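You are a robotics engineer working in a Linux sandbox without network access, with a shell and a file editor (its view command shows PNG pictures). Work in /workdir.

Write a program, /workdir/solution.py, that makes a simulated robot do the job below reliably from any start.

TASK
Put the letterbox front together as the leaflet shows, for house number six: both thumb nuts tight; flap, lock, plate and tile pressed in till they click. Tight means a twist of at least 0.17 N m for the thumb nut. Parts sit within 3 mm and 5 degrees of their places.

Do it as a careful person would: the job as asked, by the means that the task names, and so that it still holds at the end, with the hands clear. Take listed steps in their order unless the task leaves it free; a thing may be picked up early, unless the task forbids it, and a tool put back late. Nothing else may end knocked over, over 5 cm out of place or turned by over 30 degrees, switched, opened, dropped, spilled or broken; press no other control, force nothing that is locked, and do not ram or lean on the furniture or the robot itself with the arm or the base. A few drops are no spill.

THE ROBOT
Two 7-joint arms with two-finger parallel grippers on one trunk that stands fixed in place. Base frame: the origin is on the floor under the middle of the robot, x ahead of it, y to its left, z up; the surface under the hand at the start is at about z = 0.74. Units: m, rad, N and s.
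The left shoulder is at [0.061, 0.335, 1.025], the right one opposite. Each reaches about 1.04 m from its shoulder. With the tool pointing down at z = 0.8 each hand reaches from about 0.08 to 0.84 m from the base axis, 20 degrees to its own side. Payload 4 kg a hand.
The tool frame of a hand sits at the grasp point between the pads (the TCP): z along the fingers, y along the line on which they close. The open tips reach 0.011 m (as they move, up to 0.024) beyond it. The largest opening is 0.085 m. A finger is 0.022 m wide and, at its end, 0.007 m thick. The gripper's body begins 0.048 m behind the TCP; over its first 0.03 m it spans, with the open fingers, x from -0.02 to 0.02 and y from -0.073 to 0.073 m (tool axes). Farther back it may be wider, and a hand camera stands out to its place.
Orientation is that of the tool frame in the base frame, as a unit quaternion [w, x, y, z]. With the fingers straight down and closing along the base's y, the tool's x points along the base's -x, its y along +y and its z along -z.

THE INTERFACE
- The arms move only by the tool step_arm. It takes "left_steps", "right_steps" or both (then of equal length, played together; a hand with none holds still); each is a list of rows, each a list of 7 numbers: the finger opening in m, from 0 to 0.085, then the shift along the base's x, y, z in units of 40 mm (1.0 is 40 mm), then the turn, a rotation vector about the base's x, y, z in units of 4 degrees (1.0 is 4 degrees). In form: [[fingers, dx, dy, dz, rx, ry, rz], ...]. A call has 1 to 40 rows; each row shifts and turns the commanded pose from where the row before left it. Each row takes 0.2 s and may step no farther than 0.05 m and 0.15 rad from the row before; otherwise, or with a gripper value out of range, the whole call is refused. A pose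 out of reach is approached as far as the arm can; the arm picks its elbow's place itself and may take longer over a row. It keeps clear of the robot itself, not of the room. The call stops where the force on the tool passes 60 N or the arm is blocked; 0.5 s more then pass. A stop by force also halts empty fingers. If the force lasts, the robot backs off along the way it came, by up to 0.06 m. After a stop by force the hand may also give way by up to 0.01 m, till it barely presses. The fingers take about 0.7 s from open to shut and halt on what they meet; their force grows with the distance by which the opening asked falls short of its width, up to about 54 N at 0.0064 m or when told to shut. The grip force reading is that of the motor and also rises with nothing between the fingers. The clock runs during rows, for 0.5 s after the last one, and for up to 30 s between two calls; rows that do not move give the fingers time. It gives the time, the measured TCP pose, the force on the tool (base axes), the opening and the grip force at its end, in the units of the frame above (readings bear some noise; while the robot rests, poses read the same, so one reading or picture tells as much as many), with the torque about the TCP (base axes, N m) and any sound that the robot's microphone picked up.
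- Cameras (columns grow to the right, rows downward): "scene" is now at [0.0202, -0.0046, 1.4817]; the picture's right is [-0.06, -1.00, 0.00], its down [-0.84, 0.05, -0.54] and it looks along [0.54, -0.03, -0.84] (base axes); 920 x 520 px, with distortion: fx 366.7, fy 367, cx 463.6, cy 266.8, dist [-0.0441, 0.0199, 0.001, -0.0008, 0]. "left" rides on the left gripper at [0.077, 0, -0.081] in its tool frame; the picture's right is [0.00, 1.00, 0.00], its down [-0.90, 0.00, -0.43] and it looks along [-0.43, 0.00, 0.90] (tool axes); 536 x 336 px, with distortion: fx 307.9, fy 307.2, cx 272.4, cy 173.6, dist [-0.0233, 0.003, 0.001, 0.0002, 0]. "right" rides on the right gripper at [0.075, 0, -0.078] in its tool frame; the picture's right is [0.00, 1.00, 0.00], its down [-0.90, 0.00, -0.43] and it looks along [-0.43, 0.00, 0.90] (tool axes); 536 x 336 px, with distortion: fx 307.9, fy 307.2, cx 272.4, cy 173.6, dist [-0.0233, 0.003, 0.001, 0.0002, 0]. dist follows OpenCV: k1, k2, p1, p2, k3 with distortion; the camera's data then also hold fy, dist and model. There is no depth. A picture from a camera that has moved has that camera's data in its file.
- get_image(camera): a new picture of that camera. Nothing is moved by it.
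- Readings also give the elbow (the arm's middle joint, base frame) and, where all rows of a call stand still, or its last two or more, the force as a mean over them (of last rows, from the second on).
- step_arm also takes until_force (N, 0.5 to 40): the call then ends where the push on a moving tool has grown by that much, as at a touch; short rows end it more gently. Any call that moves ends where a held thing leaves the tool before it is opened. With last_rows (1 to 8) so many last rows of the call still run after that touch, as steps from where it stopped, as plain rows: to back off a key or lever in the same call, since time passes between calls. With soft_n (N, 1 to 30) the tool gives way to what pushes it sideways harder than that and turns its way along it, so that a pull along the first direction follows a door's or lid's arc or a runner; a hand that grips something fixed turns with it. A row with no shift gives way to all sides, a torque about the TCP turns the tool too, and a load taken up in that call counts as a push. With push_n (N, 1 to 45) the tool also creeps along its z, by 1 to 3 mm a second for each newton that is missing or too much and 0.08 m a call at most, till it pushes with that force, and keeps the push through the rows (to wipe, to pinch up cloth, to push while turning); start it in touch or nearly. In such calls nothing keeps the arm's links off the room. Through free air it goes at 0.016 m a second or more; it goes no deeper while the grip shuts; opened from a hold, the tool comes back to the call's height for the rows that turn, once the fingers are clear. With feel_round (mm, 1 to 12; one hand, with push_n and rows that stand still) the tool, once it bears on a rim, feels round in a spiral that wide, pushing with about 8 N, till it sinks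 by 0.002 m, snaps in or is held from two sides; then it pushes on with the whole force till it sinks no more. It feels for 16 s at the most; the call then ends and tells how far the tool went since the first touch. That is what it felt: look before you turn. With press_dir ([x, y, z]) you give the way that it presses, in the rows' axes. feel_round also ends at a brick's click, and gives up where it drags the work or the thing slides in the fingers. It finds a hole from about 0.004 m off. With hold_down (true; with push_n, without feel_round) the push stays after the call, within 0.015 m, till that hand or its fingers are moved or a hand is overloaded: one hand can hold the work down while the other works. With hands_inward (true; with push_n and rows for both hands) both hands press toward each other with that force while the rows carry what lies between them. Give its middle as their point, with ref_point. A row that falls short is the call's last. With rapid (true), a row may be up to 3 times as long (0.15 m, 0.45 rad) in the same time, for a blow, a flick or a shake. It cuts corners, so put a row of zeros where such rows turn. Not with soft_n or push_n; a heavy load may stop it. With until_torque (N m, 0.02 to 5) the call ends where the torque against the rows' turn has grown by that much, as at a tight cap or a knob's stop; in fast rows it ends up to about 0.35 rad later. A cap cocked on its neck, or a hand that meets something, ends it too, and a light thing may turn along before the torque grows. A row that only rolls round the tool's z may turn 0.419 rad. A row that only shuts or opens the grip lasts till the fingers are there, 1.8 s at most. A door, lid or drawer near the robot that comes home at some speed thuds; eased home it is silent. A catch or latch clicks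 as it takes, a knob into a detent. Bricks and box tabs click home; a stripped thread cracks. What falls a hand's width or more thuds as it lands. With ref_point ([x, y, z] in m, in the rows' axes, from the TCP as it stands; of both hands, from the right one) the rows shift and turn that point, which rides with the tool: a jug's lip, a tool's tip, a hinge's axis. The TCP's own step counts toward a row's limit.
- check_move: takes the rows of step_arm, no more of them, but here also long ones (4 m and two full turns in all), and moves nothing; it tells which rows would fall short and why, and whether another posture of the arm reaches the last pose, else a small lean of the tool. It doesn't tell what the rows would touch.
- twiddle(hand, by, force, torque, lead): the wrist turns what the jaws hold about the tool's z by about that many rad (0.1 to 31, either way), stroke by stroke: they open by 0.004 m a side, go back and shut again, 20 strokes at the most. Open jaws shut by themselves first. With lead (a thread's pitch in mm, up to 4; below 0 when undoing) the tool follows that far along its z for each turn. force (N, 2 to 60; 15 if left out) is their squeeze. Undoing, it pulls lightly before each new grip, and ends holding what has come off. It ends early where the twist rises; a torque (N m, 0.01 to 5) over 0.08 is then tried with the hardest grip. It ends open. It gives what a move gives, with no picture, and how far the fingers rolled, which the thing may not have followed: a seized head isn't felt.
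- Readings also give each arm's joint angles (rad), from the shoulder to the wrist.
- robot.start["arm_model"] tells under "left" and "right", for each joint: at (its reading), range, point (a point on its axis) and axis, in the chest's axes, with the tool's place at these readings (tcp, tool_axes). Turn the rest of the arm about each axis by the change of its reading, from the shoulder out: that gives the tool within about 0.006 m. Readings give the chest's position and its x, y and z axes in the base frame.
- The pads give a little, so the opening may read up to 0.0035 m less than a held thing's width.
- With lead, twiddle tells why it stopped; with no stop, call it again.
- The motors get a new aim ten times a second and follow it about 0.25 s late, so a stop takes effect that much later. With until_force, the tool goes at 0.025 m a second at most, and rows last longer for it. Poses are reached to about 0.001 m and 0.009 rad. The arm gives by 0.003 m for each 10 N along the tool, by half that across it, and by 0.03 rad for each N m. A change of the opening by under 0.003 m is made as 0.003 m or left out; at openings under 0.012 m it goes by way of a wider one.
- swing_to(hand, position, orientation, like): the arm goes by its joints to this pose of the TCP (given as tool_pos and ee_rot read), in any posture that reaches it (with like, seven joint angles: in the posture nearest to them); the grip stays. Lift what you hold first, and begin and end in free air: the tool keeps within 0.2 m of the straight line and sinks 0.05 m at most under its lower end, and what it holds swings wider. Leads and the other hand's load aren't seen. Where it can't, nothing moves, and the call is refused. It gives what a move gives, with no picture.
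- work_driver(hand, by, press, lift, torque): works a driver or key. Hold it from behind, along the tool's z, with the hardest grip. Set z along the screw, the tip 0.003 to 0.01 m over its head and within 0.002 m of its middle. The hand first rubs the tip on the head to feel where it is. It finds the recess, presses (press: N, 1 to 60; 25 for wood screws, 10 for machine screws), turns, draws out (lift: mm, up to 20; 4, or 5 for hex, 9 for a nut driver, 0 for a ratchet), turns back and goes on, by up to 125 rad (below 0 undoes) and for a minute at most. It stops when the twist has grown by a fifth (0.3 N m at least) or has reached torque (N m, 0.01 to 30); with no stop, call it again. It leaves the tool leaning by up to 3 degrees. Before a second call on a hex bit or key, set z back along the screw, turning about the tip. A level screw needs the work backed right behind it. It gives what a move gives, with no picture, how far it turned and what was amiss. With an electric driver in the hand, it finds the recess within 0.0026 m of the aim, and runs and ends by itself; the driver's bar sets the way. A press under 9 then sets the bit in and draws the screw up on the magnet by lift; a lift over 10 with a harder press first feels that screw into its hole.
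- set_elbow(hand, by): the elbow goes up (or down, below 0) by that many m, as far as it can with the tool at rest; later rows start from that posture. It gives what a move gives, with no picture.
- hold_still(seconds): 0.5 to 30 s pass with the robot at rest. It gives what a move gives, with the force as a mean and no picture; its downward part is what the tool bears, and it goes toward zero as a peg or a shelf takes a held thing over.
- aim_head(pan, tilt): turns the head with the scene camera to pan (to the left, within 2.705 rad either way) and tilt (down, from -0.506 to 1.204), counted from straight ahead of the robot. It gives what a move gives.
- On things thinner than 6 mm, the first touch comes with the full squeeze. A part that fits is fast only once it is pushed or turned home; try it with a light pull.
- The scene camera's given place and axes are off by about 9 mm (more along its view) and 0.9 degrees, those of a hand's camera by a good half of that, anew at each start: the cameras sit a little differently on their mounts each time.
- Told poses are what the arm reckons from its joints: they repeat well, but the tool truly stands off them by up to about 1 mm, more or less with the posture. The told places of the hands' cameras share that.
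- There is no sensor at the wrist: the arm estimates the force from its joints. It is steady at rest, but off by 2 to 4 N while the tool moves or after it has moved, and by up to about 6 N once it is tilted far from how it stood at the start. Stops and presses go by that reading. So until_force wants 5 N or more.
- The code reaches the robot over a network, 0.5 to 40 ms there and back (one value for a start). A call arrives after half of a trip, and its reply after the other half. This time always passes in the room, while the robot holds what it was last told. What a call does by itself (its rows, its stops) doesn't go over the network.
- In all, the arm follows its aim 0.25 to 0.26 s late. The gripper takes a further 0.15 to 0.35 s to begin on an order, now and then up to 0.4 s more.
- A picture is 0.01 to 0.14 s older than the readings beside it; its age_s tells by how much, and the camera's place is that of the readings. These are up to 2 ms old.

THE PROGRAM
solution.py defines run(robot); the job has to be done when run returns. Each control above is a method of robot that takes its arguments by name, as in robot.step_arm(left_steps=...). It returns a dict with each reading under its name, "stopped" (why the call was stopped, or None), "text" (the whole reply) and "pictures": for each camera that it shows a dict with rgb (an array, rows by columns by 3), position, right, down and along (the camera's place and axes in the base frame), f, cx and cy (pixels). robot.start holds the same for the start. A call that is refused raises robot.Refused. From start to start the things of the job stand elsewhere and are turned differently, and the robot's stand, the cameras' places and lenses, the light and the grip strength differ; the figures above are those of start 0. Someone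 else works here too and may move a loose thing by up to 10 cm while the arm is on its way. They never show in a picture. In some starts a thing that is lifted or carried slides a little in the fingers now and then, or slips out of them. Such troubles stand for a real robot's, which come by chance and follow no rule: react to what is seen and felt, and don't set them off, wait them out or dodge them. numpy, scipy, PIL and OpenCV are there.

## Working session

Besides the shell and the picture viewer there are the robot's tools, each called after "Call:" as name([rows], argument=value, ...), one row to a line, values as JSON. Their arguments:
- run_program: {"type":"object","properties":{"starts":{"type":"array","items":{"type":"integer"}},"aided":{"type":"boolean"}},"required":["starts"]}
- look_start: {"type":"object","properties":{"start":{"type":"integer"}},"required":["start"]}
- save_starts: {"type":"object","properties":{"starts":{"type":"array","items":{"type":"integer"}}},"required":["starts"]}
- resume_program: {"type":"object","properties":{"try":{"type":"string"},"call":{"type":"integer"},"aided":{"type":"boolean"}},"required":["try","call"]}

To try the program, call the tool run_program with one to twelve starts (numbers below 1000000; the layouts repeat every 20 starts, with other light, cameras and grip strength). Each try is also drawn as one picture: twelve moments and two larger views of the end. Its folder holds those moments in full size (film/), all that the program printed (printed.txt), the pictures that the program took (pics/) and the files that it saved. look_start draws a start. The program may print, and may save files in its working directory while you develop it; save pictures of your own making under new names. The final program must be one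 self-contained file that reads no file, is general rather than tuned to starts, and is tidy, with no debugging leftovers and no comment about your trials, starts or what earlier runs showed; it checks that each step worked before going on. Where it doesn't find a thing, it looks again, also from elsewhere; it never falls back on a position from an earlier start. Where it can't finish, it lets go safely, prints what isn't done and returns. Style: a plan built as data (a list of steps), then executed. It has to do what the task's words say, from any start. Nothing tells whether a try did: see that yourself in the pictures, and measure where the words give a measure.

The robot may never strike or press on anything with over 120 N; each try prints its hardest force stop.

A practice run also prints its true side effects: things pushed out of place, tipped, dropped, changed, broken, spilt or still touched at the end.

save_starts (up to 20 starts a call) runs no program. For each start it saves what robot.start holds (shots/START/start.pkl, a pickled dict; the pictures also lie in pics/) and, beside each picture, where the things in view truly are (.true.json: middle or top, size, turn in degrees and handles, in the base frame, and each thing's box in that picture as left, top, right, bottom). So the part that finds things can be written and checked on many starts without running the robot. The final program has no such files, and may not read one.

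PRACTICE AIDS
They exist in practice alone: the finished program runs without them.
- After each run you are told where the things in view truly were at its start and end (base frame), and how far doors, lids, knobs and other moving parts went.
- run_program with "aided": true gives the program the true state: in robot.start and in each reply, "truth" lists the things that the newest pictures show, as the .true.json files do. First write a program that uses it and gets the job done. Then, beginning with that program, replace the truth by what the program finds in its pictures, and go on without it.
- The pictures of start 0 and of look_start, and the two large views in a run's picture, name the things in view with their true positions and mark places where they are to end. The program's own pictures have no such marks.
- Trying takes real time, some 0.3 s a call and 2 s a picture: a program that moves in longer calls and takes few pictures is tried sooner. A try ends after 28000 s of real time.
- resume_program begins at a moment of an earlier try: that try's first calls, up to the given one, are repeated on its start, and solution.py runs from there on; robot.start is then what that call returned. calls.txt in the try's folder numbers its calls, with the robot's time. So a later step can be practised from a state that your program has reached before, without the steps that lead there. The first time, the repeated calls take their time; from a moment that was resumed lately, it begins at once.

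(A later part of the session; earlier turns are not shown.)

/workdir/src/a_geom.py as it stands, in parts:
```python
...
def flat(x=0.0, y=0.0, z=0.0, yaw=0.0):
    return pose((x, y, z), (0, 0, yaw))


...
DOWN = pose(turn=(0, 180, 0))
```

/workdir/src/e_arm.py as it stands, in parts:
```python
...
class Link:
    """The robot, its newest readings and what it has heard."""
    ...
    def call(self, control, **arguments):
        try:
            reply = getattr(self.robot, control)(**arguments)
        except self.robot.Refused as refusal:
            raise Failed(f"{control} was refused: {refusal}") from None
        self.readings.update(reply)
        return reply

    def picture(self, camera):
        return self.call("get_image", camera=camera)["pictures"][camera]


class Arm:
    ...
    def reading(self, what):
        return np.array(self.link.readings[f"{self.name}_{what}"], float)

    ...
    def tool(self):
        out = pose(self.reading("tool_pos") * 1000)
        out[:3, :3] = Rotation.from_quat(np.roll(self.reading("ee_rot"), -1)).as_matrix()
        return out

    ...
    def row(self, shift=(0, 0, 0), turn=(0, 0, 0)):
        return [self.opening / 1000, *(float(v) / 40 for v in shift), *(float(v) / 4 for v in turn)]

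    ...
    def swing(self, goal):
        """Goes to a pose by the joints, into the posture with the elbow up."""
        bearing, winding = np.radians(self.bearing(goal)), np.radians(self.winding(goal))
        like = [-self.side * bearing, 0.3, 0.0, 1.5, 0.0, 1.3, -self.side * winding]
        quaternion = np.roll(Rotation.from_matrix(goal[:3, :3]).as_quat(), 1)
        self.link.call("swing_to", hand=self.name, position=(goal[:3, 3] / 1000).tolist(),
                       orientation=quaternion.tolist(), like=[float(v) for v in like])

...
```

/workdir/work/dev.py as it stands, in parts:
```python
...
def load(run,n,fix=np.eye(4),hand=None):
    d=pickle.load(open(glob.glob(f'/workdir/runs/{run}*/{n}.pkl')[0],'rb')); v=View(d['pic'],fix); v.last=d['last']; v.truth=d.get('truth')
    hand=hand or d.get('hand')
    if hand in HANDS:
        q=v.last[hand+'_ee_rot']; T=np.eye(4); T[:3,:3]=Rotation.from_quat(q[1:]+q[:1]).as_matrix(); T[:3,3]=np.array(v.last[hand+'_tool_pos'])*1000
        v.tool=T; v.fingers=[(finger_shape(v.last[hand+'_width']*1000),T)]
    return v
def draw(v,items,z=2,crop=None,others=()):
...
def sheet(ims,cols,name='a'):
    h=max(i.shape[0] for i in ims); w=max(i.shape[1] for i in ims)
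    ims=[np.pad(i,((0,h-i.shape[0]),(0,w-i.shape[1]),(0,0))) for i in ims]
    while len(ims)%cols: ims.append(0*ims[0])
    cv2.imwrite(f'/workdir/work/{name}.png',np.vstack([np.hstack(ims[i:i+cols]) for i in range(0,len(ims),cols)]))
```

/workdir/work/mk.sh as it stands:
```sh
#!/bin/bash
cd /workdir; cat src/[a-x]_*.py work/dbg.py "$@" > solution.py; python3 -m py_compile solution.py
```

```bash
cd /workdir && python3 - <<'E'
import pickle,numpy as np
for n in range(20):
    s=pickle.load(open(f'shots/{n}/start.pkl','rb')); print(n,s['left_tool_pos'],s['right_tool_pos'],s['left_joint angles'][:3],s['right_joint angles'][:3],s['head pan, tilt'],np.round(s['pictures']['scene']['position'],2))
E
cat > work/x3.py <<'E'
def run(robot):
    L=Link(robot); l,r=Arm(L,'left'),Arm(L,'right')
    n=[int(np.ceil(max(1100-a.tool[2,3],1)/40)) for a in (l,r)]; k=max(n)
    L.call('step_arm',**{a.name+'_steps':[a.row((0,0,max(1100-a.tool[2,3],0)/k))]*k for a in (l,r)})
    for a in (l,r): a.swing(flat(300,480*a.side,1080,-90*a.side)@DOWN); print(a.reading('joint angles'))
    L.call('aim_head',pan=0,tilt=0.95)
    L.picture('scene')
E
work/mk.sh work/x_common.py work/x3.py
```

```text
0 [0.5326, 0.1072, 1.0083] [0.4337, -0.3274, 1.0752] [0.129, 0.607, -0.576] [2.128, -0.668, 1.388] [-0.061, 1.002] [ 0.02 -0.    1.48]
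1 [0.4405, 0.1308, 1.0933] [0.4656, -0.2804, 1.0969] [0.087, 0.332, -0.572] [-0.674, 0.503, -1.312] [-0.084, 0.97] [ 0.02 -0.01  1.48]
2 [0.437, 0.1434, 1.0688] [0.4581, -0.293, 1.0668] [0.07, 0.312, -0.539] [-0.764, 0.588, -1.457] [-0.051, 1.065] [ 0.02 -0.    1.48]
3 [0.4471, 0.1082, 1.0455] [0.4906, -0.2343, 1.0049] [0.131, 0.394, -0.579] [-0.456, 0.579, -1.103] [0.218, 1.016] [0.02 0.02 1.48]
4 [0.4277, 0.169, 1.0633] [0.5192, -0.1618, 1.0385] [-0.096, 0.29, -0.679] [-0.058, 0.532, -0.705] [0.18, 0.981] [0.02 0.01 1.48]
5 [0.4959, 0.223, 1.038] [0.5205, -0.1563, 1.0182] [-0.346, 0.504, -0.946] [-0.031, 0.546, -0.668] [0.211, 1.068] [0.01 0.02 1.48]
6 [0.4344, 0.1528, 1.093] [0.458, -0.2931, 1.0496] [0.005, 0.297, -0.602] [-0.766, 0.618, -1.466] [0.021, 0.932] [0.03 0.   1.49]
7 [0.3755, 0.0276, 1.0189] [0.4298, -0.4068, 1.0668] [0.7, 0.333, -0.086] [0.688, 0.26, 1.157] [0.082, 1.103] [0.01 0.01 1.47]
8 [0.3752, 0.0123, 1.0119] [0.4361, -0.3242, 1.0936] [0.763, 0.363, -0.035] [-0.92, 0.546, -1.548] [-0.099, 1.056] [ 0.02 -0.01  1.48]
9 [0.4354, 0.1478, 1.0801] [0.4232, -0.1797, 1.0854] [-0.052, 0.33, -0.712] [-0.209, 0.281, -0.801] [0.267, 1.094] [0.01 0.02 1.47]
10 [0.4457, 0.1152, 1.0623] [0.4405, -0.3181, 1.086] [0.023, 0.405, -0.731] [-0.888, 0.56, -1.532] [-0.072, 1.028] [ 0.02 -0.01  1.48]
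11 [0.5241, 0.2598, 1.0217] [0.4995, -0.2151, 1.0258] [-0.34, 0.524, -0.806] [-0.379, 0.579, -1.079] [0.082, 1.201] [0.   0.01 1.47]
12 [0.5108, 0.1868, 1.0432] [0.509, -0.1908, 1.0216] [-0.115, 0.487, -0.693] [-0.229, 0.553, -0.892] [0.232, 0.946] [0.02 0.02 1.49]
13 [0.4981, 0.2171, 1.0209] [0.5101, -0.1887, 1.037] [-0.161, 0.436, -0.623] [-0.209, 0.538, -0.869] [0.187, 1.127] [0.01 0.01 1.47]
14 [0.4531, 0.0788, 1.0597] [0.4705, -0.2721, 1.0455] [0.347, 0.403, -0.342] [-0.672, 0.625, -1.408] [0.075, 1.009] [0.02 0.01 1.48]
15 [0.5072, 0.1961, 1.0082] [0.4537, -0.2988, 1.0357] [-0.215, 0.538, -0.826] [-0.796, 0.667, -1.525] [0.11, 1.094] [0.01 0.01 1.48]
16 [0.4343, 0.1507, 1.0481] [0.5104, -0.3234, 1.0081] [-0.115, 0.36, -0.791] [-0.686, 0.677, -1.257] [0.058, 1.019] [0.02 0.   1.48]
17 [0.4438, 0.1183, 1.0473] [0.4772, -0.2604, 1.0342] [0.003, 0.41, -0.747] [-0.621, 0.642, -1.375] [0.021, 1.201] [0.   0.   1.47]
18 [0.4334, 0.1538, 1.0916] [0.4396, -0.1375, 1.0907] [0.072, 0.279, -0.503] [0.049, 0.325, -0.602] [0.49, 0.951] [0.01 0.04 1.49]
19 [0.4709, 0.3352, 1.0736] [0.4539, -0.076, 1.0552] [0.805, 0.386, 1.199] [0.384, 0.403, -0.288] [0.288, 1.175] [0.   0.02 1.47]
```

Call:
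run_program(starts=[20,21,22,23,24,25,26,27,28,29], aided=true)

```text
start 20: the program ran to its end; ended at 24 s after 5 calls; force stops 0; side effects: none; picture: runs/015_start20/film.png
truly, at the start (base frame, m): letterbox frame middle [0.534, -0.02, 0.757], turned -93.0 degrees; letterbox hatch middle [0.602, 0.293, 0.753], turned -75.0 degrees; face panel middle [0.402, 0.253, 0.756], turned -117.0 degrees; slot flap middle [0.345, -0.045, 0.75], turned -82.0 degrees; thumb nut middle [0.429, -0.189, 0.75], turned -31.0 degrees; thumb nut middle [0.421, -0.267, 0.75], turned -100.0 degrees; lock barrel middle [0.316, -0.252, 0.751], turned -99.0 degrees; mail plate middle [0.722, -0.261, 0.747], turned -40.0 degrees; number tile middle [0.504, -0.238, 0.747], turned -43.0 degrees; panel rest middle [0.402, 0.253, 0.746], turned -117.0 degrees; letterbox leaflet middle [0.804, 0.112, 0.873], turned -93.0 degrees
truly, at the end (base frame, m): letterbox frame middle [0.534, -0.02, 0.757], turned -93.0 degrees; letterbox hatch middle [0.602, 0.293, 0.753], turned -75.0 degrees; face panel middle [0.402, 0.253, 0.756], turned -117.0 degrees; slot flap middle [0.345, -0.045, 0.75], turned -82.0 degrees; thumb nut middle [0.429, -0.189, 0.75], turned -31.0 degrees; thumb nut middle [0.421, -0.267, 0.75], turned -100.0 degrees; lock barrel middle [0.316, -0.252, 0.751], turned -99.0 degrees; mail plate middle [0.722, -0.261, 0.747], turned -40.0 degrees; number tile middle [0.504, -0.238, 0.747], turned -43.0 degrees; boxwood sprig middle [0.521, 0.5, 0.815], turned -90.0 degrees; boxwood sprig middle [0.521, 0.58, 0.815], turned -90.0 degrees; pot lid middle [0.395, 0.54, 0.762], turned -90.0 degrees; boxwood sprig middle [0.601, 0.5, 0.815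], turned -90.0 degrees; brass pot middle [0.395, 0.69, 0.771], turned -90.0 degrees; boxwood sprig middle [0.601, 0.58, 0.815], turned -90.0 degrees; sprig block middle [0.56, 0.54, 0.76], turned -90.0 degrees
  [1] 1.2 step_arm l  [ 454.1   72.1 1100.1    0.     0.    -0. ] F [0.6, 0.8, 0.0] w 85.3 
  [2] 11.8 swing_to l  [ 299.8  479.7 1080.3    0.     0.   -90. ] F [1.5, 0.3, -0.3] w 85.3 
[-0.83 -0.06 -0.25  1.8  -0.02  1.4  -0.98]
  [3] 22.5 swing_to r  [ 299.6  -480.5  1080.      0.     -0.16   90.  ] F [0.1, -0.7, -0.1] w 85.3 
[-0.83 -0.06 -0.25  1.8  -0.02  1.4  -0.98]
  [4] 23.6 aim_head r {'pan': 0, 'tilt': 0.95} [ 299.7  -480.4  1079.9     0.08   -0.08   90.  ] F [0.1, -0.8, -0.1] w 85.3 
  [5] picture scene

start 21: the program ran to its end; ended at 18 s after 5 calls; force stops 0; side effects: none; picture: runs/015_start21/film.png
truly, at the start (base frame, m): letterbox frame middle [0.496, -0.036, 0.757], turned 69.0 degrees; letterbox hatch middle [0.639, 0.276, 0.753], turned -76.0 degrees; face panel middle [0.441, 0.237, 0.756], turned -80.0 degrees; slot flap middle [0.704, -0.193, 0.75], turned 95.0 degrees; thumb nut middle [0.409, -0.225, 0.75], turned -65.0 degrees; thumb nut middle [0.514, -0.267, 0.75], turned -126.0 degrees; lock barrel middle [0.637, -0.223, 0.751], turned 151.0 degrees; mail plate middle [0.572, -0.341, 0.747], turned -176.0 degrees; number tile middle [0.594, -0.284, 0.747], turned -39.0 degrees; panel rest middle [0.441, 0.237, 0.746], turned -80.0 degrees; boxwood sprig middle [0.571, 0.45, 0.815], turned -90.0 degrees; boxwood sprig middle [0.651, 0.45, 0.815], turned -90.0 degrees; boxwood sprig middle [0.571, 0.53, 0.815], turned -90.0 degrees; boxwood sprig middle [0.651, 0.53, 0.815], turned -90.0 degrees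; sprig block middle [0.61, 0.49, 0.76], turned -90.0 degrees; pot lid middle [0.445, 0.49, 0.762], turned -90.0 degrees
truly, at the end (base frame, m): letterbox frame middle [0.496, -0.036, 0.757], turned 69.0 degrees; letterbox hatch middle [0.639, 0.276, 0.753], turned -76.0 degrees; face panel middle [0.441, 0.237, 0.756], turned -80.0 degrees; slot flap middle [0.704, -0.193, 0.75], turned 95.0 degrees; thumb nut middle [0.409, -0.225, 0.75], turned -65.0 degrees; thumb nut middle [0.514, -0.267, 0.75], turned -126.0 degrees; lock barrel middle [0.637, -0.223, 0.751], turned 151.0 degrees; mail plate middle [0.572, -0.341, 0.747], turned -176.0 degrees; number tile middle [0.594, -0.284, 0.747], turned -39.0 degrees; pot lid middle [0.445, 0.49, 0.762], turned -90.0 degrees; boxwood sprig middle [0.571, 0.45, 0.815], turned -90.0 degrees; boxwood sprig middle [0.571, 0.53, 0.815], turned -90.0 degrees; brass pot middle [0.445, 0.64, 0.771], turned -90.0 degrees; boxwood sprig middle [0.651, 0.45, 0.815], turned -90.0 degrees; boxwood sprig middle [0.651, 0.53, 0.815], turned -90.0 degrees; panel rest middle [0.441, 0.237, 0.746], turned -80.0 degrees
  [1] 1.1 step_arm l  [ 518.8   160.4  1100.1    -0.23    0.11    0.11] F [1.1, -0.9, 0.3] w 85.3 
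  [2] 11.9 swing_to l  [ 299.8   479.7  1079.9    -0.      0.16  -90.32] F [1.4, -1.4, 0.8] w 85.3 
[-0.69 -0.06 -0.12  1.81 -0.    1.39 -1.  ]
  [3] 17.2 swing_to r  [ 300.   -479.6  1080.2     0.24    0.08   90.  ] F [-0.6, 0.6, 1.6] w 85.3 
[-0.81 -0.06 -0.23  1.8  -0.01  1.4  -0.99]
  [4] 18.3 aim_head r {'pan': 0, 'tilt': 0.95} [ 300.   -479.8  1080.2     0.24    0.08   89.84] F [-0.6, 0.5, 1.3] w 85.3 
  [5] picture scene

start 22: the program ran to its end; ended at 24 s after 5 calls; force stops 0; side effects: none; picture: runs/015_start22/film.png
truly, at the start (base frame, m): letterbox frame middle [0.441, -0.026, 0.757], turned -91.0 degrees; letterbox hatch middle [0.551, 0.27, 0.753], turned -94.0 degrees; face panel middle [0.404, 0.232, 0.756], turned -91.0 degrees; slot flap middle [0.27, -0.03, 0.75], turned -95.0 degrees; thumb nut middle [0.287, -0.189, 0.75], turned 85.0 degrees; thumb nut middle [0.287, -0.303, 0.75], turned -60.0 degrees; lock barrel middle [0.414, -0.239, 0.751], turned -44.0 degrees; mail plate middle [0.606, -0.304, 0.747], turned 25.0 degrees; number tile middle [0.573, -0.207, 0.747], turned -154.0 degrees; letterbox leaflet middle [0.784, 0.032, 0.873], turned -95.0 degrees; panel rest middle [0.404, 0.232, 0.746], turned -91.0 degrees; boxwood sprig middle [0.551, 0.45, 0.815], turned -90.0 degrees; boxwood sprig middle [0.471, 0.45, 0.815], turned -90.0 degrees
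truly, at the end (base frame, m): letterbox frame middle [0.441, -0.026, 0.757], turned -91.0 degrees; letterbox hatch middle [0.551, 0.27, 0.753], turned -94.0 degrees; face panel middle [0.404, 0.232, 0.756], turned -91.0 degrees; slot flap middle [0.27, -0.03, 0.75], turned -95.0 degrees; thumb nut middle [0.287, -0.189, 0.75], turned 85.0 degrees; thumb nut middle [0.287, -0.303, 0.75], turned -60.0 degrees; lock barrel middle [0.414, -0.239, 0.751], turned -44.0 degrees; mail plate middle [0.606, -0.304, 0.747], turned 25.0 degrees; number tile middle [0.573, -0.207, 0.747], turned -154.0 degrees; boxwood sprig middle [0.471, 0.45, 0.815], turned -90.0 degrees; boxwood sprig middle [0.471, 0.53, 0.815], turned -90.0 degrees; pot lid middle [0.345, 0.49, 0.762], turned -90.0 degrees; boxwood sprig middle [0.551, 0.45, 0.815], turned -90.0 degrees; boxwood sprig middle [0.551, 0.53, 0.815], turned -90.0 degrees; brass pot middle [0.345, 0.64, 0.771], turned -90.0 degrees; sprig block middle [0.51, 0.49, 0.76], turned -90.0 degrees
  [1] 1.2 step_arm l  [ 534.1    97.3  1100.2    -0.11    0.      0.11] F [-0.3, 0.9, -0.6] w 85.1 
  [2] 11.9 swing_to l  [ 299.6   479.9  1079.8    -0.16   -0.16  -90.  ] F [1.3, 1.2, 0.4] w 85.1 
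[-0.82 -0.06 -0.24  1.8  -0.01  1.4  -0.99]
  [3] 22.7 swing_to r  [ 299.7  -480.   1080.      0.16    0.     90.  ] F [0.1, 0.0, 0.8] w 85.1 
[-0.91 -0.06 -0.32  1.8  -0.02  1.4  -0.98]
  [4] 23.8 aim_head r {'pan': 0, 'tilt': 0.95} [ 299.7  -480.   1080.1     0.16   -0.     90.16] F [0.1, -0.1, 0.7] w 85.1 
  [5] picture scene

start 23: the program ran to its end; ended at 24 s after 5 calls; force stops 0; side effects: none; picture: runs/015_start23/film.png
truly, at the start (base frame, m): letterbox frame middle [0.54, 0.029, 0.757], turned 180.0 degrees; letterbox hatch middle [0.577, 0.343, 0.753], turned 62.0 degrees; face panel middle [0.372, 0.244, 0.756], turned -90.0 degrees; slot flap middle [0.344, -0.048, 0.75], turned -83.0 degrees; thumb nut middle [0.434, -0.175, 0.75], turned 110.0 degrees; thumb nut middle [0.457, -0.246, 0.75], turned -56.0 degrees; lock barrel middle [0.601, -0.17, 0.751], turned -160.0 degrees; mail plate middle [0.544, -0.179, 0.747], turned -126.0 degrees; number tile middle [0.339, -0.231, 0.747], turned 102.0 degrees; panel rest middle [0.372, 0.244, 0.746], turned -90.0 degrees; boxwood sprig middle [0.521, 0.5, 0.815], turned -90.0 degrees
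truly, at the end (base frame, m): letterbox frame middle [0.54, 0.029, 0.757], turned 180.0 degrees; letterbox hatch middle [0.577, 0.343, 0.753], turned 62.0 degrees; face panel middle [0.372, 0.244, 0.756], turned -90.0 degrees; slot flap middle [0.344, -0.048, 0.75], turned -83.0 degrees; thumb nut middle [0.434, -0.175, 0.75], turned 110.0 degrees; thumb nut middle [0.457, -0.246, 0.75], turned -56.0 degrees; lock barrel middle [0.601, -0.17, 0.751], turned -160.0 degrees; mail plate middle [0.544, -0.179, 0.747], turned -126.0 degrees; number tile middle [0.339, -0.231, 0.747], turned 102.0 degrees; boxwood sprig middle [0.521, 0.5, 0.815], turned -90.0 degrees; boxwood sprig middle [0.521, 0.58, 0.815], turned -90.0 degrees; pot lid middle [0.395, 0.54, 0.762], turned -90.0 degrees; boxwood sprig middle [0.601, 0.5, 0.815], turned -90.0 degrees; brass pot middle [0.395, 0.69, 0.771], turned -90.0 degrees; boxwood sprig middle [0.601, 0.58, 0.815], turned -90.0 degrees; panel rest middle [0.372, 0.244, 0.746], turned -90.0 degrees
  [1] 1.2 step_arm l  [ 437.7   141.3  1100.1    -0.11   -0.11    0.11] F [-1.6, 0.4, 0.7] w 85.2 
  [2] 12.1 swing_to l  [ 300.2   480.2  1080.5    -0.16   -0.    -90.16] F [0.1, -0.8, -1.3] w 85.2 
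[-0.83 -0.06 -0.25  1.8  -0.01  1.4  -0.99]
  [3] 22.8 swing_to r  [ 300.1  -480.   1079.7     0.16    0.16   90.08] F [0.5, 0.2, -0.1] w 85.2 
[-0.88 -0.06 -0.3   1.8  -0.01  1.4  -0.99]
  [4] 23.9 aim_head r {'pan': 0, 'tilt': 0.95} [ 300.2  -479.9  1079.7     0.16    0.16   90.08] F [0.6, 0.2, 0.0] w 85.2 
  [5] picture scene

start 24: the program ran to its end; ended at 25 s after 5 calls; force stops 0; side effects: none; picture: runs/015_start24/film.png
truly, at the start (base frame, m): letterbox frame middle [0.477, 0.067, 0.757], turned -90.0 degrees; letterbox hatch middle [0.671, 0.408, 0.753], turned 14.0 degrees; face panel middle [0.395, 0.349, 0.756], turned -93.0 degrees; slot flap middle [0.326, 0.007, 0.75], turned -89.0 degrees; thumb nut middle [0.408, -0.111, 0.75], turned -101.0 degrees; thumb nut middle [0.536, -0.165, 0.75], turned -6.0 degrees; lock barrel middle [0.359, -0.242, 0.751], turned -135.0 degrees; mail plate middle [0.635, -0.026, 0.747], turned -147.0 degrees; number tile middle [0.538, -0.103, 0.747], turned -15.0 degrees; panel rest middle [0.395, 0.349, 0.746], turned -93.0 degrees; boxwood sprig middle [0.521, 0.55, 0.815], turned -90.0 degrees; boxwood sprig middle [0.601, 0.55, 0.815], turned -90.0 degrees; letterbox leaflet middle [0.814, 0.096, 0.873], turned -93.0 degrees; boxwood sprig middle [0.521, 0.63, 0.815], turned -90.0 degrees; sprig block middle [0.56, 0.59, 0.76], turned -90.0 degrees; boxwood sprig middle [0.601, 0.63, 0.815], turned -90.0 degrees
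truly, at the end (base frame, m): letterbox frame middle [0.477, 0.067, 0.757], turned -90.0 degrees; letterbox hatch middle [0.671, 0.408, 0.753], turned 14.0 degrees; face panel middle [0.395, 0.349, 0.756], turned -93.0 degrees; slot flap middle [0.326, 0.007, 0.75], turned -89.0 degrees; thumb nut middle [0.408, -0.111, 0.75], turned -101.0 degrees; thumb nut middle [0.536, -0.165, 0.75], turned -6.0 degrees; lock barrel middle [0.359, -0.242, 0.751], turned -135.0 degrees; mail plate middle [0.635, -0.026, 0.747], turned -147.0 degrees; number tile middle [0.538, -0.103, 0.747], turned -15.0 degrees; boxwood sprig middle [0.521, 0.55, 0.815], turned -90.0 degrees; boxwood sprig middle [0.521, 0.63, 0.815], turned -90.0 degrees; pot lid middle [0.395, 0.59, 0.762], turned -90.0 degrees; panel rest middle [0.395, 0.349, 0.746], turned -93.0 degrees; boxwood sprig middle [0.601, 0.55, 0.815], turned -90.0 degrees; boxwood sprig middle [0.601, 0.63, 0.815], turned -90.0 degrees; brass pot middle [0.395, 0.74, 0.771], turned -90.0 degrees
  [1] 1.3 step_arm l  [ 481.9   249.2  1100.2    -0.     -0.11    0.11] F [-0.4, 0.4, -0.2] w 85.1 
  [2] 12.6 swing_to l  [ 300.    480.2  1080.2    -0.08    0.24  -90.16] F [1.7, 0.3, -0.9] w 85.1 
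[-0.73 -0.06 -0.16  1.8  -0.01  1.4  -0.99]
  [3] 23.4 swing_to r  [ 299.6  -479.7  1080.1    -0.      0.16   90.  ] F [-0.3, 2.0, -0.2] w 85.1 
[-0.68 -0.06 -0.11  1.81 -0.01  1.39 -1.  ]
  [4] 24.5 aim_head r {'pan': 0, 'tilt': 0.95} [ 299.7  -479.7  1080.1     0.      0.16   90.16] F [-0.4, 2.0, -0.2] w 85.1 
  [5] picture scene

start 25: the program ran to its end; ended at 24 s after 5 calls; force stops 0; side effects: none; picture: runs/015_start25/film.png
truly, at the start (base frame, m): letterbox frame middle [0.441, 0.085, 0.757], turned -89.0 degrees; letterbox hatch middle [0.505, 0.366, 0.753], turned -93.0 degrees; face panel middle [0.336, 0.366, 0.756], turned -70.0 degrees; slot flap middle [0.27, 0.061, 0.75], turned -93.0 degrees; thumb nut middle [0.455, -0.103, 0.75], turned -31.0 degrees; thumb nut middle [0.416, -0.203, 0.75], turned -102.0 degrees; lock barrel middle [0.503, -0.163, 0.751], turned 20.0 degrees; mail plate middle [0.552, -0.153, 0.747], turned 73.0 degrees; number tile middle [0.615, -0.183, 0.747], turned -168.0 degrees; letterbox leaflet middle [0.699, 0.151, 0.873], turned -95.0 degrees; panel rest middle [0.336, 0.366, 0.746], turned -70.0 degrees; boxwood sprig middle [0.471, 0.55, 0.815], turned -90.0 degrees; boxwood sprig middle [0.551, 0.55, 0.815], turned -90.0 degrees
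truly, at the end (base frame, m): letterbox frame middle [0.441, 0.085, 0.757], turned -89.0 degrees; letterbox hatch middle [0.505, 0.366, 0.753], turned -93.0 degrees; face panel middle [0.336, 0.366, 0.756], turned -70.0 degrees; slot flap middle [0.27, 0.061, 0.75], turned -93.0 degrees; thumb nut middle [0.455, -0.103, 0.75], turned -31.0 degrees; thumb nut middle [0.416, -0.203, 0.75], turned -102.0 degrees; lock barrel middle [0.503, -0.163, 0.751], turned 20.0 degrees; mail plate middle [0.552, -0.153, 0.747], turned 73.0 degrees; number tile middle [0.615, -0.183, 0.747], turned -168.0 degrees; boxwood sprig middle [0.471, 0.55, 0.815], turned -90.0 degrees; boxwood sprig middle [0.471, 0.63, 0.815], turned -90.0 degrees; pot lid middle [0.345, 0.59, 0.762], turned -90.0 degrees; boxwood sprig middle [0.551, 0.55, 0.815], turned -90.0 degrees; panel rest middle [0.336, 0.366, 0.746], turned -70.0 degrees; boxwood sprig middle [0.551, 0.63, 0.815], turned -90.0 degrees; sprig block middle [0.51, 0.59, 0.76], turned -90.0 degrees
  [1] 1.4 step_arm l  [ 497.    218.   1100.1     0.11    0.11   -0.  ] F [1.6, -0.4, -0.8] w 85.2 
  [2] 11.9 swing_to l  [ 300.2   480.3  1079.9    -0.24    0.08  -90.16] F [0.0, -0.6, 0.9] w 85.2 
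[-0.83 -0.06 -0.25  1.8  -0.01  1.4  -0.99]
  [3] 22.7 swing_to r  [ 299.6  -479.8  1079.7     0.16   -0.     90.08] F [2.0, -0.5, 2.2] w 85.2 
[-0.7  -0.06 -0.13  1.81 -0.01  1.4  -0.99]
  [4] 23.9 aim_head r {'pan': 0, 'tilt': 0.95} [ 299.8  -479.8  1079.7     0.16   -0.     90.16] F [2.0, -0.6, 2.1] w 85.2 
  [5] picture scene

start 26: the program ran to its end; ended at 19 s after 5 calls; force stops 0; side effects: none; picture: runs/015_start26/film.png
truly, at the start (base frame, m): letterbox frame middle [0.661, -0.031, 0.757], turned 145.0 degrees; letterbox hatch middle [0.905, 0.142, 0.753], turned -118.0 degrees; face panel middle [0.741, 0.263, 0.756], turned -122.0 degrees; slot flap middle [0.501, 0.092, 0.75], turned 41.0 degrees; thumb nut middle [0.435, -0.044, 0.75], turned -165.0 degrees; thumb nut middle [0.382, -0.129, 0.75], turned -154.0 degrees; lock barrel middle [0.52, -0.131, 0.751], turned -134.0 degrees; mail plate middle [0.54, -0.257, 0.747], turned -32.0 degrees; number tile middle [0.657, -0.297, 0.747], turned 37.0 degrees; letterbox leaflet middle [0.925, -0.184, 0.873], turned -144.0 degrees
truly, at the end (base frame, m): letterbox frame middle [0.661, -0.031, 0.757], turned 145.0 degrees; letterbox hatch middle [0.905, 0.142, 0.753], turned -118.0 degrees; face panel middle [0.741, 0.263, 0.756], turned -122.0 degrees; slot flap middle [0.501, 0.092, 0.75], turned 41.0 degrees; thumb nut middle [0.435, -0.044, 0.75], turned -165.0 degrees; thumb nut middle [0.382, -0.129, 0.75], turned -154.0 degrees; lock barrel middle [0.52, -0.131, 0.751], turned -134.0 degrees; mail plate middle [0.54, -0.257, 0.747], turned -32.0 degrees; number tile middle [0.657, -0.297, 0.747], turned 37.0 degrees
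  [1] 1.3 step_arm l  [ 429.5  164.4 1100.2    0.     0.    -0. ] F [1.1, 0.2, -0.3] w 85.3 
  [2] 12.2 swing_to l  [ 300.1   480.1  1080.     -0.16    0.16  -90.  ] F [1.3, -0.5, -0.2] w 85.3 
[-0.82 -0.06 -0.24  1.8  -0.01  1.4  -0.99]
  [3] 18.0 swing_to r  [ 300.1  -479.9  1080.      0.16    0.     90.  ] F [-0.2, 0.6, -0.2] w 85.3 
[-0.79 -0.06 -0.21  1.8  -0.01  1.4  -0.99]
  [4] 19.0 aim_head r {'pan': 0, 'tilt': 0.95} [ 300.2  -479.9  1080.1     0.16    0.     89.84] F [-0.2, 0.5, 0.1] w 85.3 
  [5] picture scene

start 27: the program ran to its end; ended at 18 s after 5 calls; force stops 0; side effects: none; picture: runs/015_start27/film.png
truly, at the start (base frame, m): letterbox frame middle [0.408, -0.046, 0.757], turned -91.0 degrees; letterbox hatch middle [0.525, 0.207, 0.753], turned 87.0 degrees; face panel middle [0.307, 0.212, 0.756], turned -103.0 degrees; slot flap middle [0.275, -0.065, 0.75], turned 94.0 degrees; thumb nut middle [0.218, -0.147, 0.75], turned -85.0 degrees; thumb nut middle [0.235, -0.22, 0.75], turned -81.0 degrees; lock barrel middle [0.465, -0.33, 0.751], turned 130.0 degrees; mail plate middle [0.601, -0.256, 0.747], turned 161.0 degrees; number tile middle [0.427, -0.262, 0.747], turned 5.0 degrees; letterbox leaflet middle [0.727, 0.06, 0.873], turned -92.0 degrees; panel rest middle [0.307, 0.212, 0.746], turned -103.0 degrees; boxwood sprig middle [0.501, 0.45, 0.815], turned -90.0 degrees; boxwood sprig middle [0.421, 0.45, 0.815], turned -90.0 degrees
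truly, at the end (base frame, m): letterbox frame middle [0.408, -0.046, 0.757], turned -91.0 degrees; letterbox hatch middle [0.525, 0.207, 0.753], turned 87.0 degrees; face panel middle [0.307, 0.212, 0.756], turned -103.0 degrees; slot flap middle [0.275, -0.065, 0.75], turned 94.0 degrees; thumb nut middle [0.218, -0.147, 0.75], turned -85.0 degrees; thumb nut middle [0.235, -0.22, 0.75], turned -81.0 degrees; lock barrel middle [0.465, -0.33, 0.751], turned 130.0 degrees; mail plate middle [0.601, -0.256, 0.747], turned 161.0 degrees; number tile middle [0.427, -0.262, 0.747], turned 5.0 degrees; boxwood sprig middle [0.421, 0.45, 0.815], turned -90.0 degrees; boxwood sprig middle [0.421, 0.53, 0.815], turned -90.0 degrees; boxwood sprig middle [0.501, 0.45, 0.815], turned -90.0 degrees; boxwood sprig middle [0.501, 0.53, 0.815], turned -90.0 degrees; pot lid middle [0.295, 0.49, 0.762], turned -90.0 degrees; brass pot middle [0.295, 0.64, 0.771], turned -90.0 degrees; sprig block middle [0.46, 0.49, 0.76], turned -90.0 degrees
  [1] 1.3 step_arm l  [ 537.7    74.7  1100.      0.      0.11   -0.  ] F [-0.5, 0.7, 0.4] w 85.3 
  [2] 12.0 swing_to l  [ 300.3   480.3  1079.9    -0.16    0.    -90.  ] F [0.5, -1.0, 1.9] w 85.3 
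[-0.79 -0.06 -0.21  1.8  -0.01  1.4  -0.99]
  [3] 17.1 swing_to r  [ 299.7  -479.8  1079.6    -0.08   -0.08   89.84] F [0.7, 1.9, -0.6] w 85.3 
[-0.78 -0.06 -0.2   1.81 -0.01  1.39 -0.99]
  [4] 18.2 aim_head r {'pan': 0, 'tilt': 0.95} [ 300.   -479.9  1079.6    -0.08   -0.08   89.84] F [0.8, 1.9, -0.7] w 85.3 
  [5] picture scene

start 28: the program ran to its end; ended at 18 s after 5 calls; force stops 0; side effects: none; picture: runs/015_start28/film.png
truly, at the start (base frame, m): letterbox frame middle [0.493, -0.052, 0.757], turned -179.0 degrees; letterbox hatch middle [0.539, 0.249, 0.753], turned -91.0 degrees; face panel middle [0.341, 0.166, 0.756], turned -67.0 degrees; slot flap middle [0.285, -0.146, 0.75], turned -81.0 degrees; thumb nut middle [0.471, -0.338, 0.75], turned 4.0 degrees; thumb nut middle [0.262, -0.293, 0.75], turned -89.0 degrees; lock barrel middle [0.552, -0.245, 0.751], turned -159.0 degrees; mail plate middle [0.494, -0.228, 0.747], turned 88.0 degrees; number tile middle [0.372, -0.251, 0.747], turned -64.0 degrees; letterbox leaflet middle [0.778, -0.02, 0.873], turned -82.0 degrees; panel rest middle [0.341, 0.166, 0.746], turned -67.0 degrees; boxwood sprig middle [0.551, 0.4, 0.815], turned -90.0 degrees; boxwood sprig middle [0.471, 0.4, 0.815], turned -90.0 degrees
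truly, at the end (base frame, m): letterbox frame middle [0.493, -0.052, 0.757], turned -179.0 degrees; letterbox hatch middle [0.539, 0.249, 0.753], turned -91.0 degrees; face panel middle [0.341, 0.166, 0.756], turned -67.0 degrees; slot flap middle [0.285, -0.146, 0.75], turned -81.0 degrees; thumb nut middle [0.471, -0.338, 0.75], turned 4.0 degrees; thumb nut middle [0.262, -0.293, 0.75], turned -89.0 degrees; lock barrel middle [0.552, -0.245, 0.751], turned -159.0 degrees; mail plate middle [0.494, -0.228, 0.747], turned 88.0 degrees; number tile middle [0.372, -0.251, 0.747], turned -64.0 degrees; boxwood sprig middle [0.471, 0.48, 0.815], turned -90.0 degrees; boxwood sprig middle [0.471, 0.4, 0.815], turned -90.0 degrees; pot lid middle [0.345, 0.44, 0.762], turned -90.0 degrees; brass pot middle [0.345, 0.59, 0.771], turned -90.0 degrees; boxwood sprig middle [0.551, 0.48, 0.815], turned -90.0 degrees; boxwood sprig middle [0.551, 0.4, 0.815], turned -90.0 degrees; round planter middle [0.505, 0.59, 0.789], turned -90.0 degrees
  [1] 1.0 step_arm l  [ 542.1   37.3 1100.     0.     0.    -0. ] F [0.0, -0.2, -0.4] w 85.0 
  [2] 11.7 swing_to l  [ 300.2   480.1  1079.8     0.08   -0.08  -90.08] F [0.4, -1.2, 0.3] w 85.0 
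[-0.78 -0.06 -0.2   1.8  -0.01  1.4  -0.99]
  [3] 17.0 swing_to r  [ 300.   -479.5  1079.7    -0.16    0.16   90.  ] F [-0.3, -0.2, 0.6] w 85.0 
[-0.76 -0.06 -0.18  1.81 -0.01  1.39 -0.99]
  [4] 18.1 aim_head r {'pan': 0, 'tilt': 0.95} [ 300.1  -479.6  1079.6    -0.16   -0.     89.92] F [-0.3, -0.3, 0.6] w 85.0 
  [5] picture scene

start 29: the program ran to its end; ended at 25 s after 5 calls; force stops 0; side effects: none; picture: runs/015_start29/film.png
truly, at the start (base frame, m): letterbox frame middle [0.407, 0.086, 0.757], turned 91.0 degrees; letterbox hatch middle [0.523, 0.396, 0.753], turned -88.0 degrees; face panel middle [0.405, 0.34, 0.756], turned -94.0 degrees; slot flap middle [0.236, -0.081, 0.75], turned -87.0 degrees; thumb nut middle [0.365, -0.083, 0.75], turned -72.0 degrees; thumb nut middle [0.308, -0.158, 0.75], turned -85.0 degrees; lock barrel middle [0.339, -0.248, 0.751], turned 56.0 degrees; mail plate middle [0.394, -0.153, 0.747], turned 102.0 degrees; number tile middle [0.521, -0.178, 0.747], turned 67.0 degrees; panel rest middle [0.405, 0.34, 0.746], turned -94.0 degrees; letterbox leaflet middle [0.732, -0.011, 0.873], turned -93.0 degrees; boxwood sprig middle [0.501, 0.55, 0.815], turned -90.0 degrees; boxwood sprig middle [0.421, 0.55, 0.815], turned -90.0 degrees; boxwood sprig middle [0.501, 0.63, 0.815], turned -90.0 degrees; boxwood sprig middle [0.421, 0.63, 0.815], turned -90.0 degrees; sprig block middle [0.46, 0.59, 0.76], turned -90.0 degrees
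truly, at the end (base frame, m): letterbox frame middle [0.407, 0.086, 0.757], turned 91.0 degrees; letterbox hatch middle [0.523, 0.396, 0.753], turned -88.0 degrees; face panel middle [0.405, 0.34, 0.756], turned -94.0 degrees; slot flap middle [0.236, -0.081, 0.75], turned -87.0 degrees; thumb nut middle [0.365, -0.083, 0.75], turned -72.0 degrees; thumb nut middle [0.308, -0.158, 0.75], turned -85.0 degrees; lock barrel middle [0.339, -0.248, 0.751], turned 56.0 degrees; mail plate middle [0.394, -0.153, 0.747], turned 102.0 degrees; number tile middle [0.521, -0.178, 0.747], turned 67.0 degrees; boxwood sprig middle [0.421, 0.55, 0.815], turned -90.0 degrees; boxwood sprig middle [0.421, 0.63, 0.815], turned -90.0 degrees; boxwood sprig middle [0.501, 0.55, 0.815], turned -90.0 degrees; pot lid middle [0.295, 0.59, 0.762], turned -90.0 degrees; boxwood sprig middle [0.501, 0.63, 0.815], turned -90.0 degrees; sprig block middle [0.46, 0.59, 0.76], turned -90.0 degrees; panel rest middle [0.405, 0.34, 0.746], turned -94.0 degrees
  [1] 1.1 step_arm l  [ 486.7   242.5  1100.8     0.     -0.11   -0.  ] F [-0.1, 0.7, -0.9] w 85.1 
  [2] 12.8 swing_to l  [ 300.4   480.1  1080.2    -0.     -0.16  -90.  ] F [0.8, 0.0, 0.7] w 85.1 
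[-0.81 -0.06 -0.23  1.8  -0.01  1.4  -0.98]
  [3] 23.6 swing_to r  [ 299.6  -479.8  1079.9     0.      0.     89.84] F [2.6, 0.7, -0.2] w 85.1 
[-0.78 -0.06 -0.2   1.81 -0.01  1.39 -0.99]
  [4] 24.8 aim_head r {'pan': 0, 'tilt': 0.95} [ 299.7  -479.8  1079.9     0.      0.     89.84] F [2.7, 0.7, -0.2] w 85.1 
  [5] picture scene
```

```bash
cd /workdir && cat > work/t7.py <<'E'
exec(open('/workdir/work/dev.py').read())
ims=[]
for n in (20,21,23,24,26,28):
    v=load(f'015_start{n}','p005'); ims.append(draw(v,[],z=1))
sheet(ims,2)
E
python3 work/t7.py
```

```text
(no output)
```

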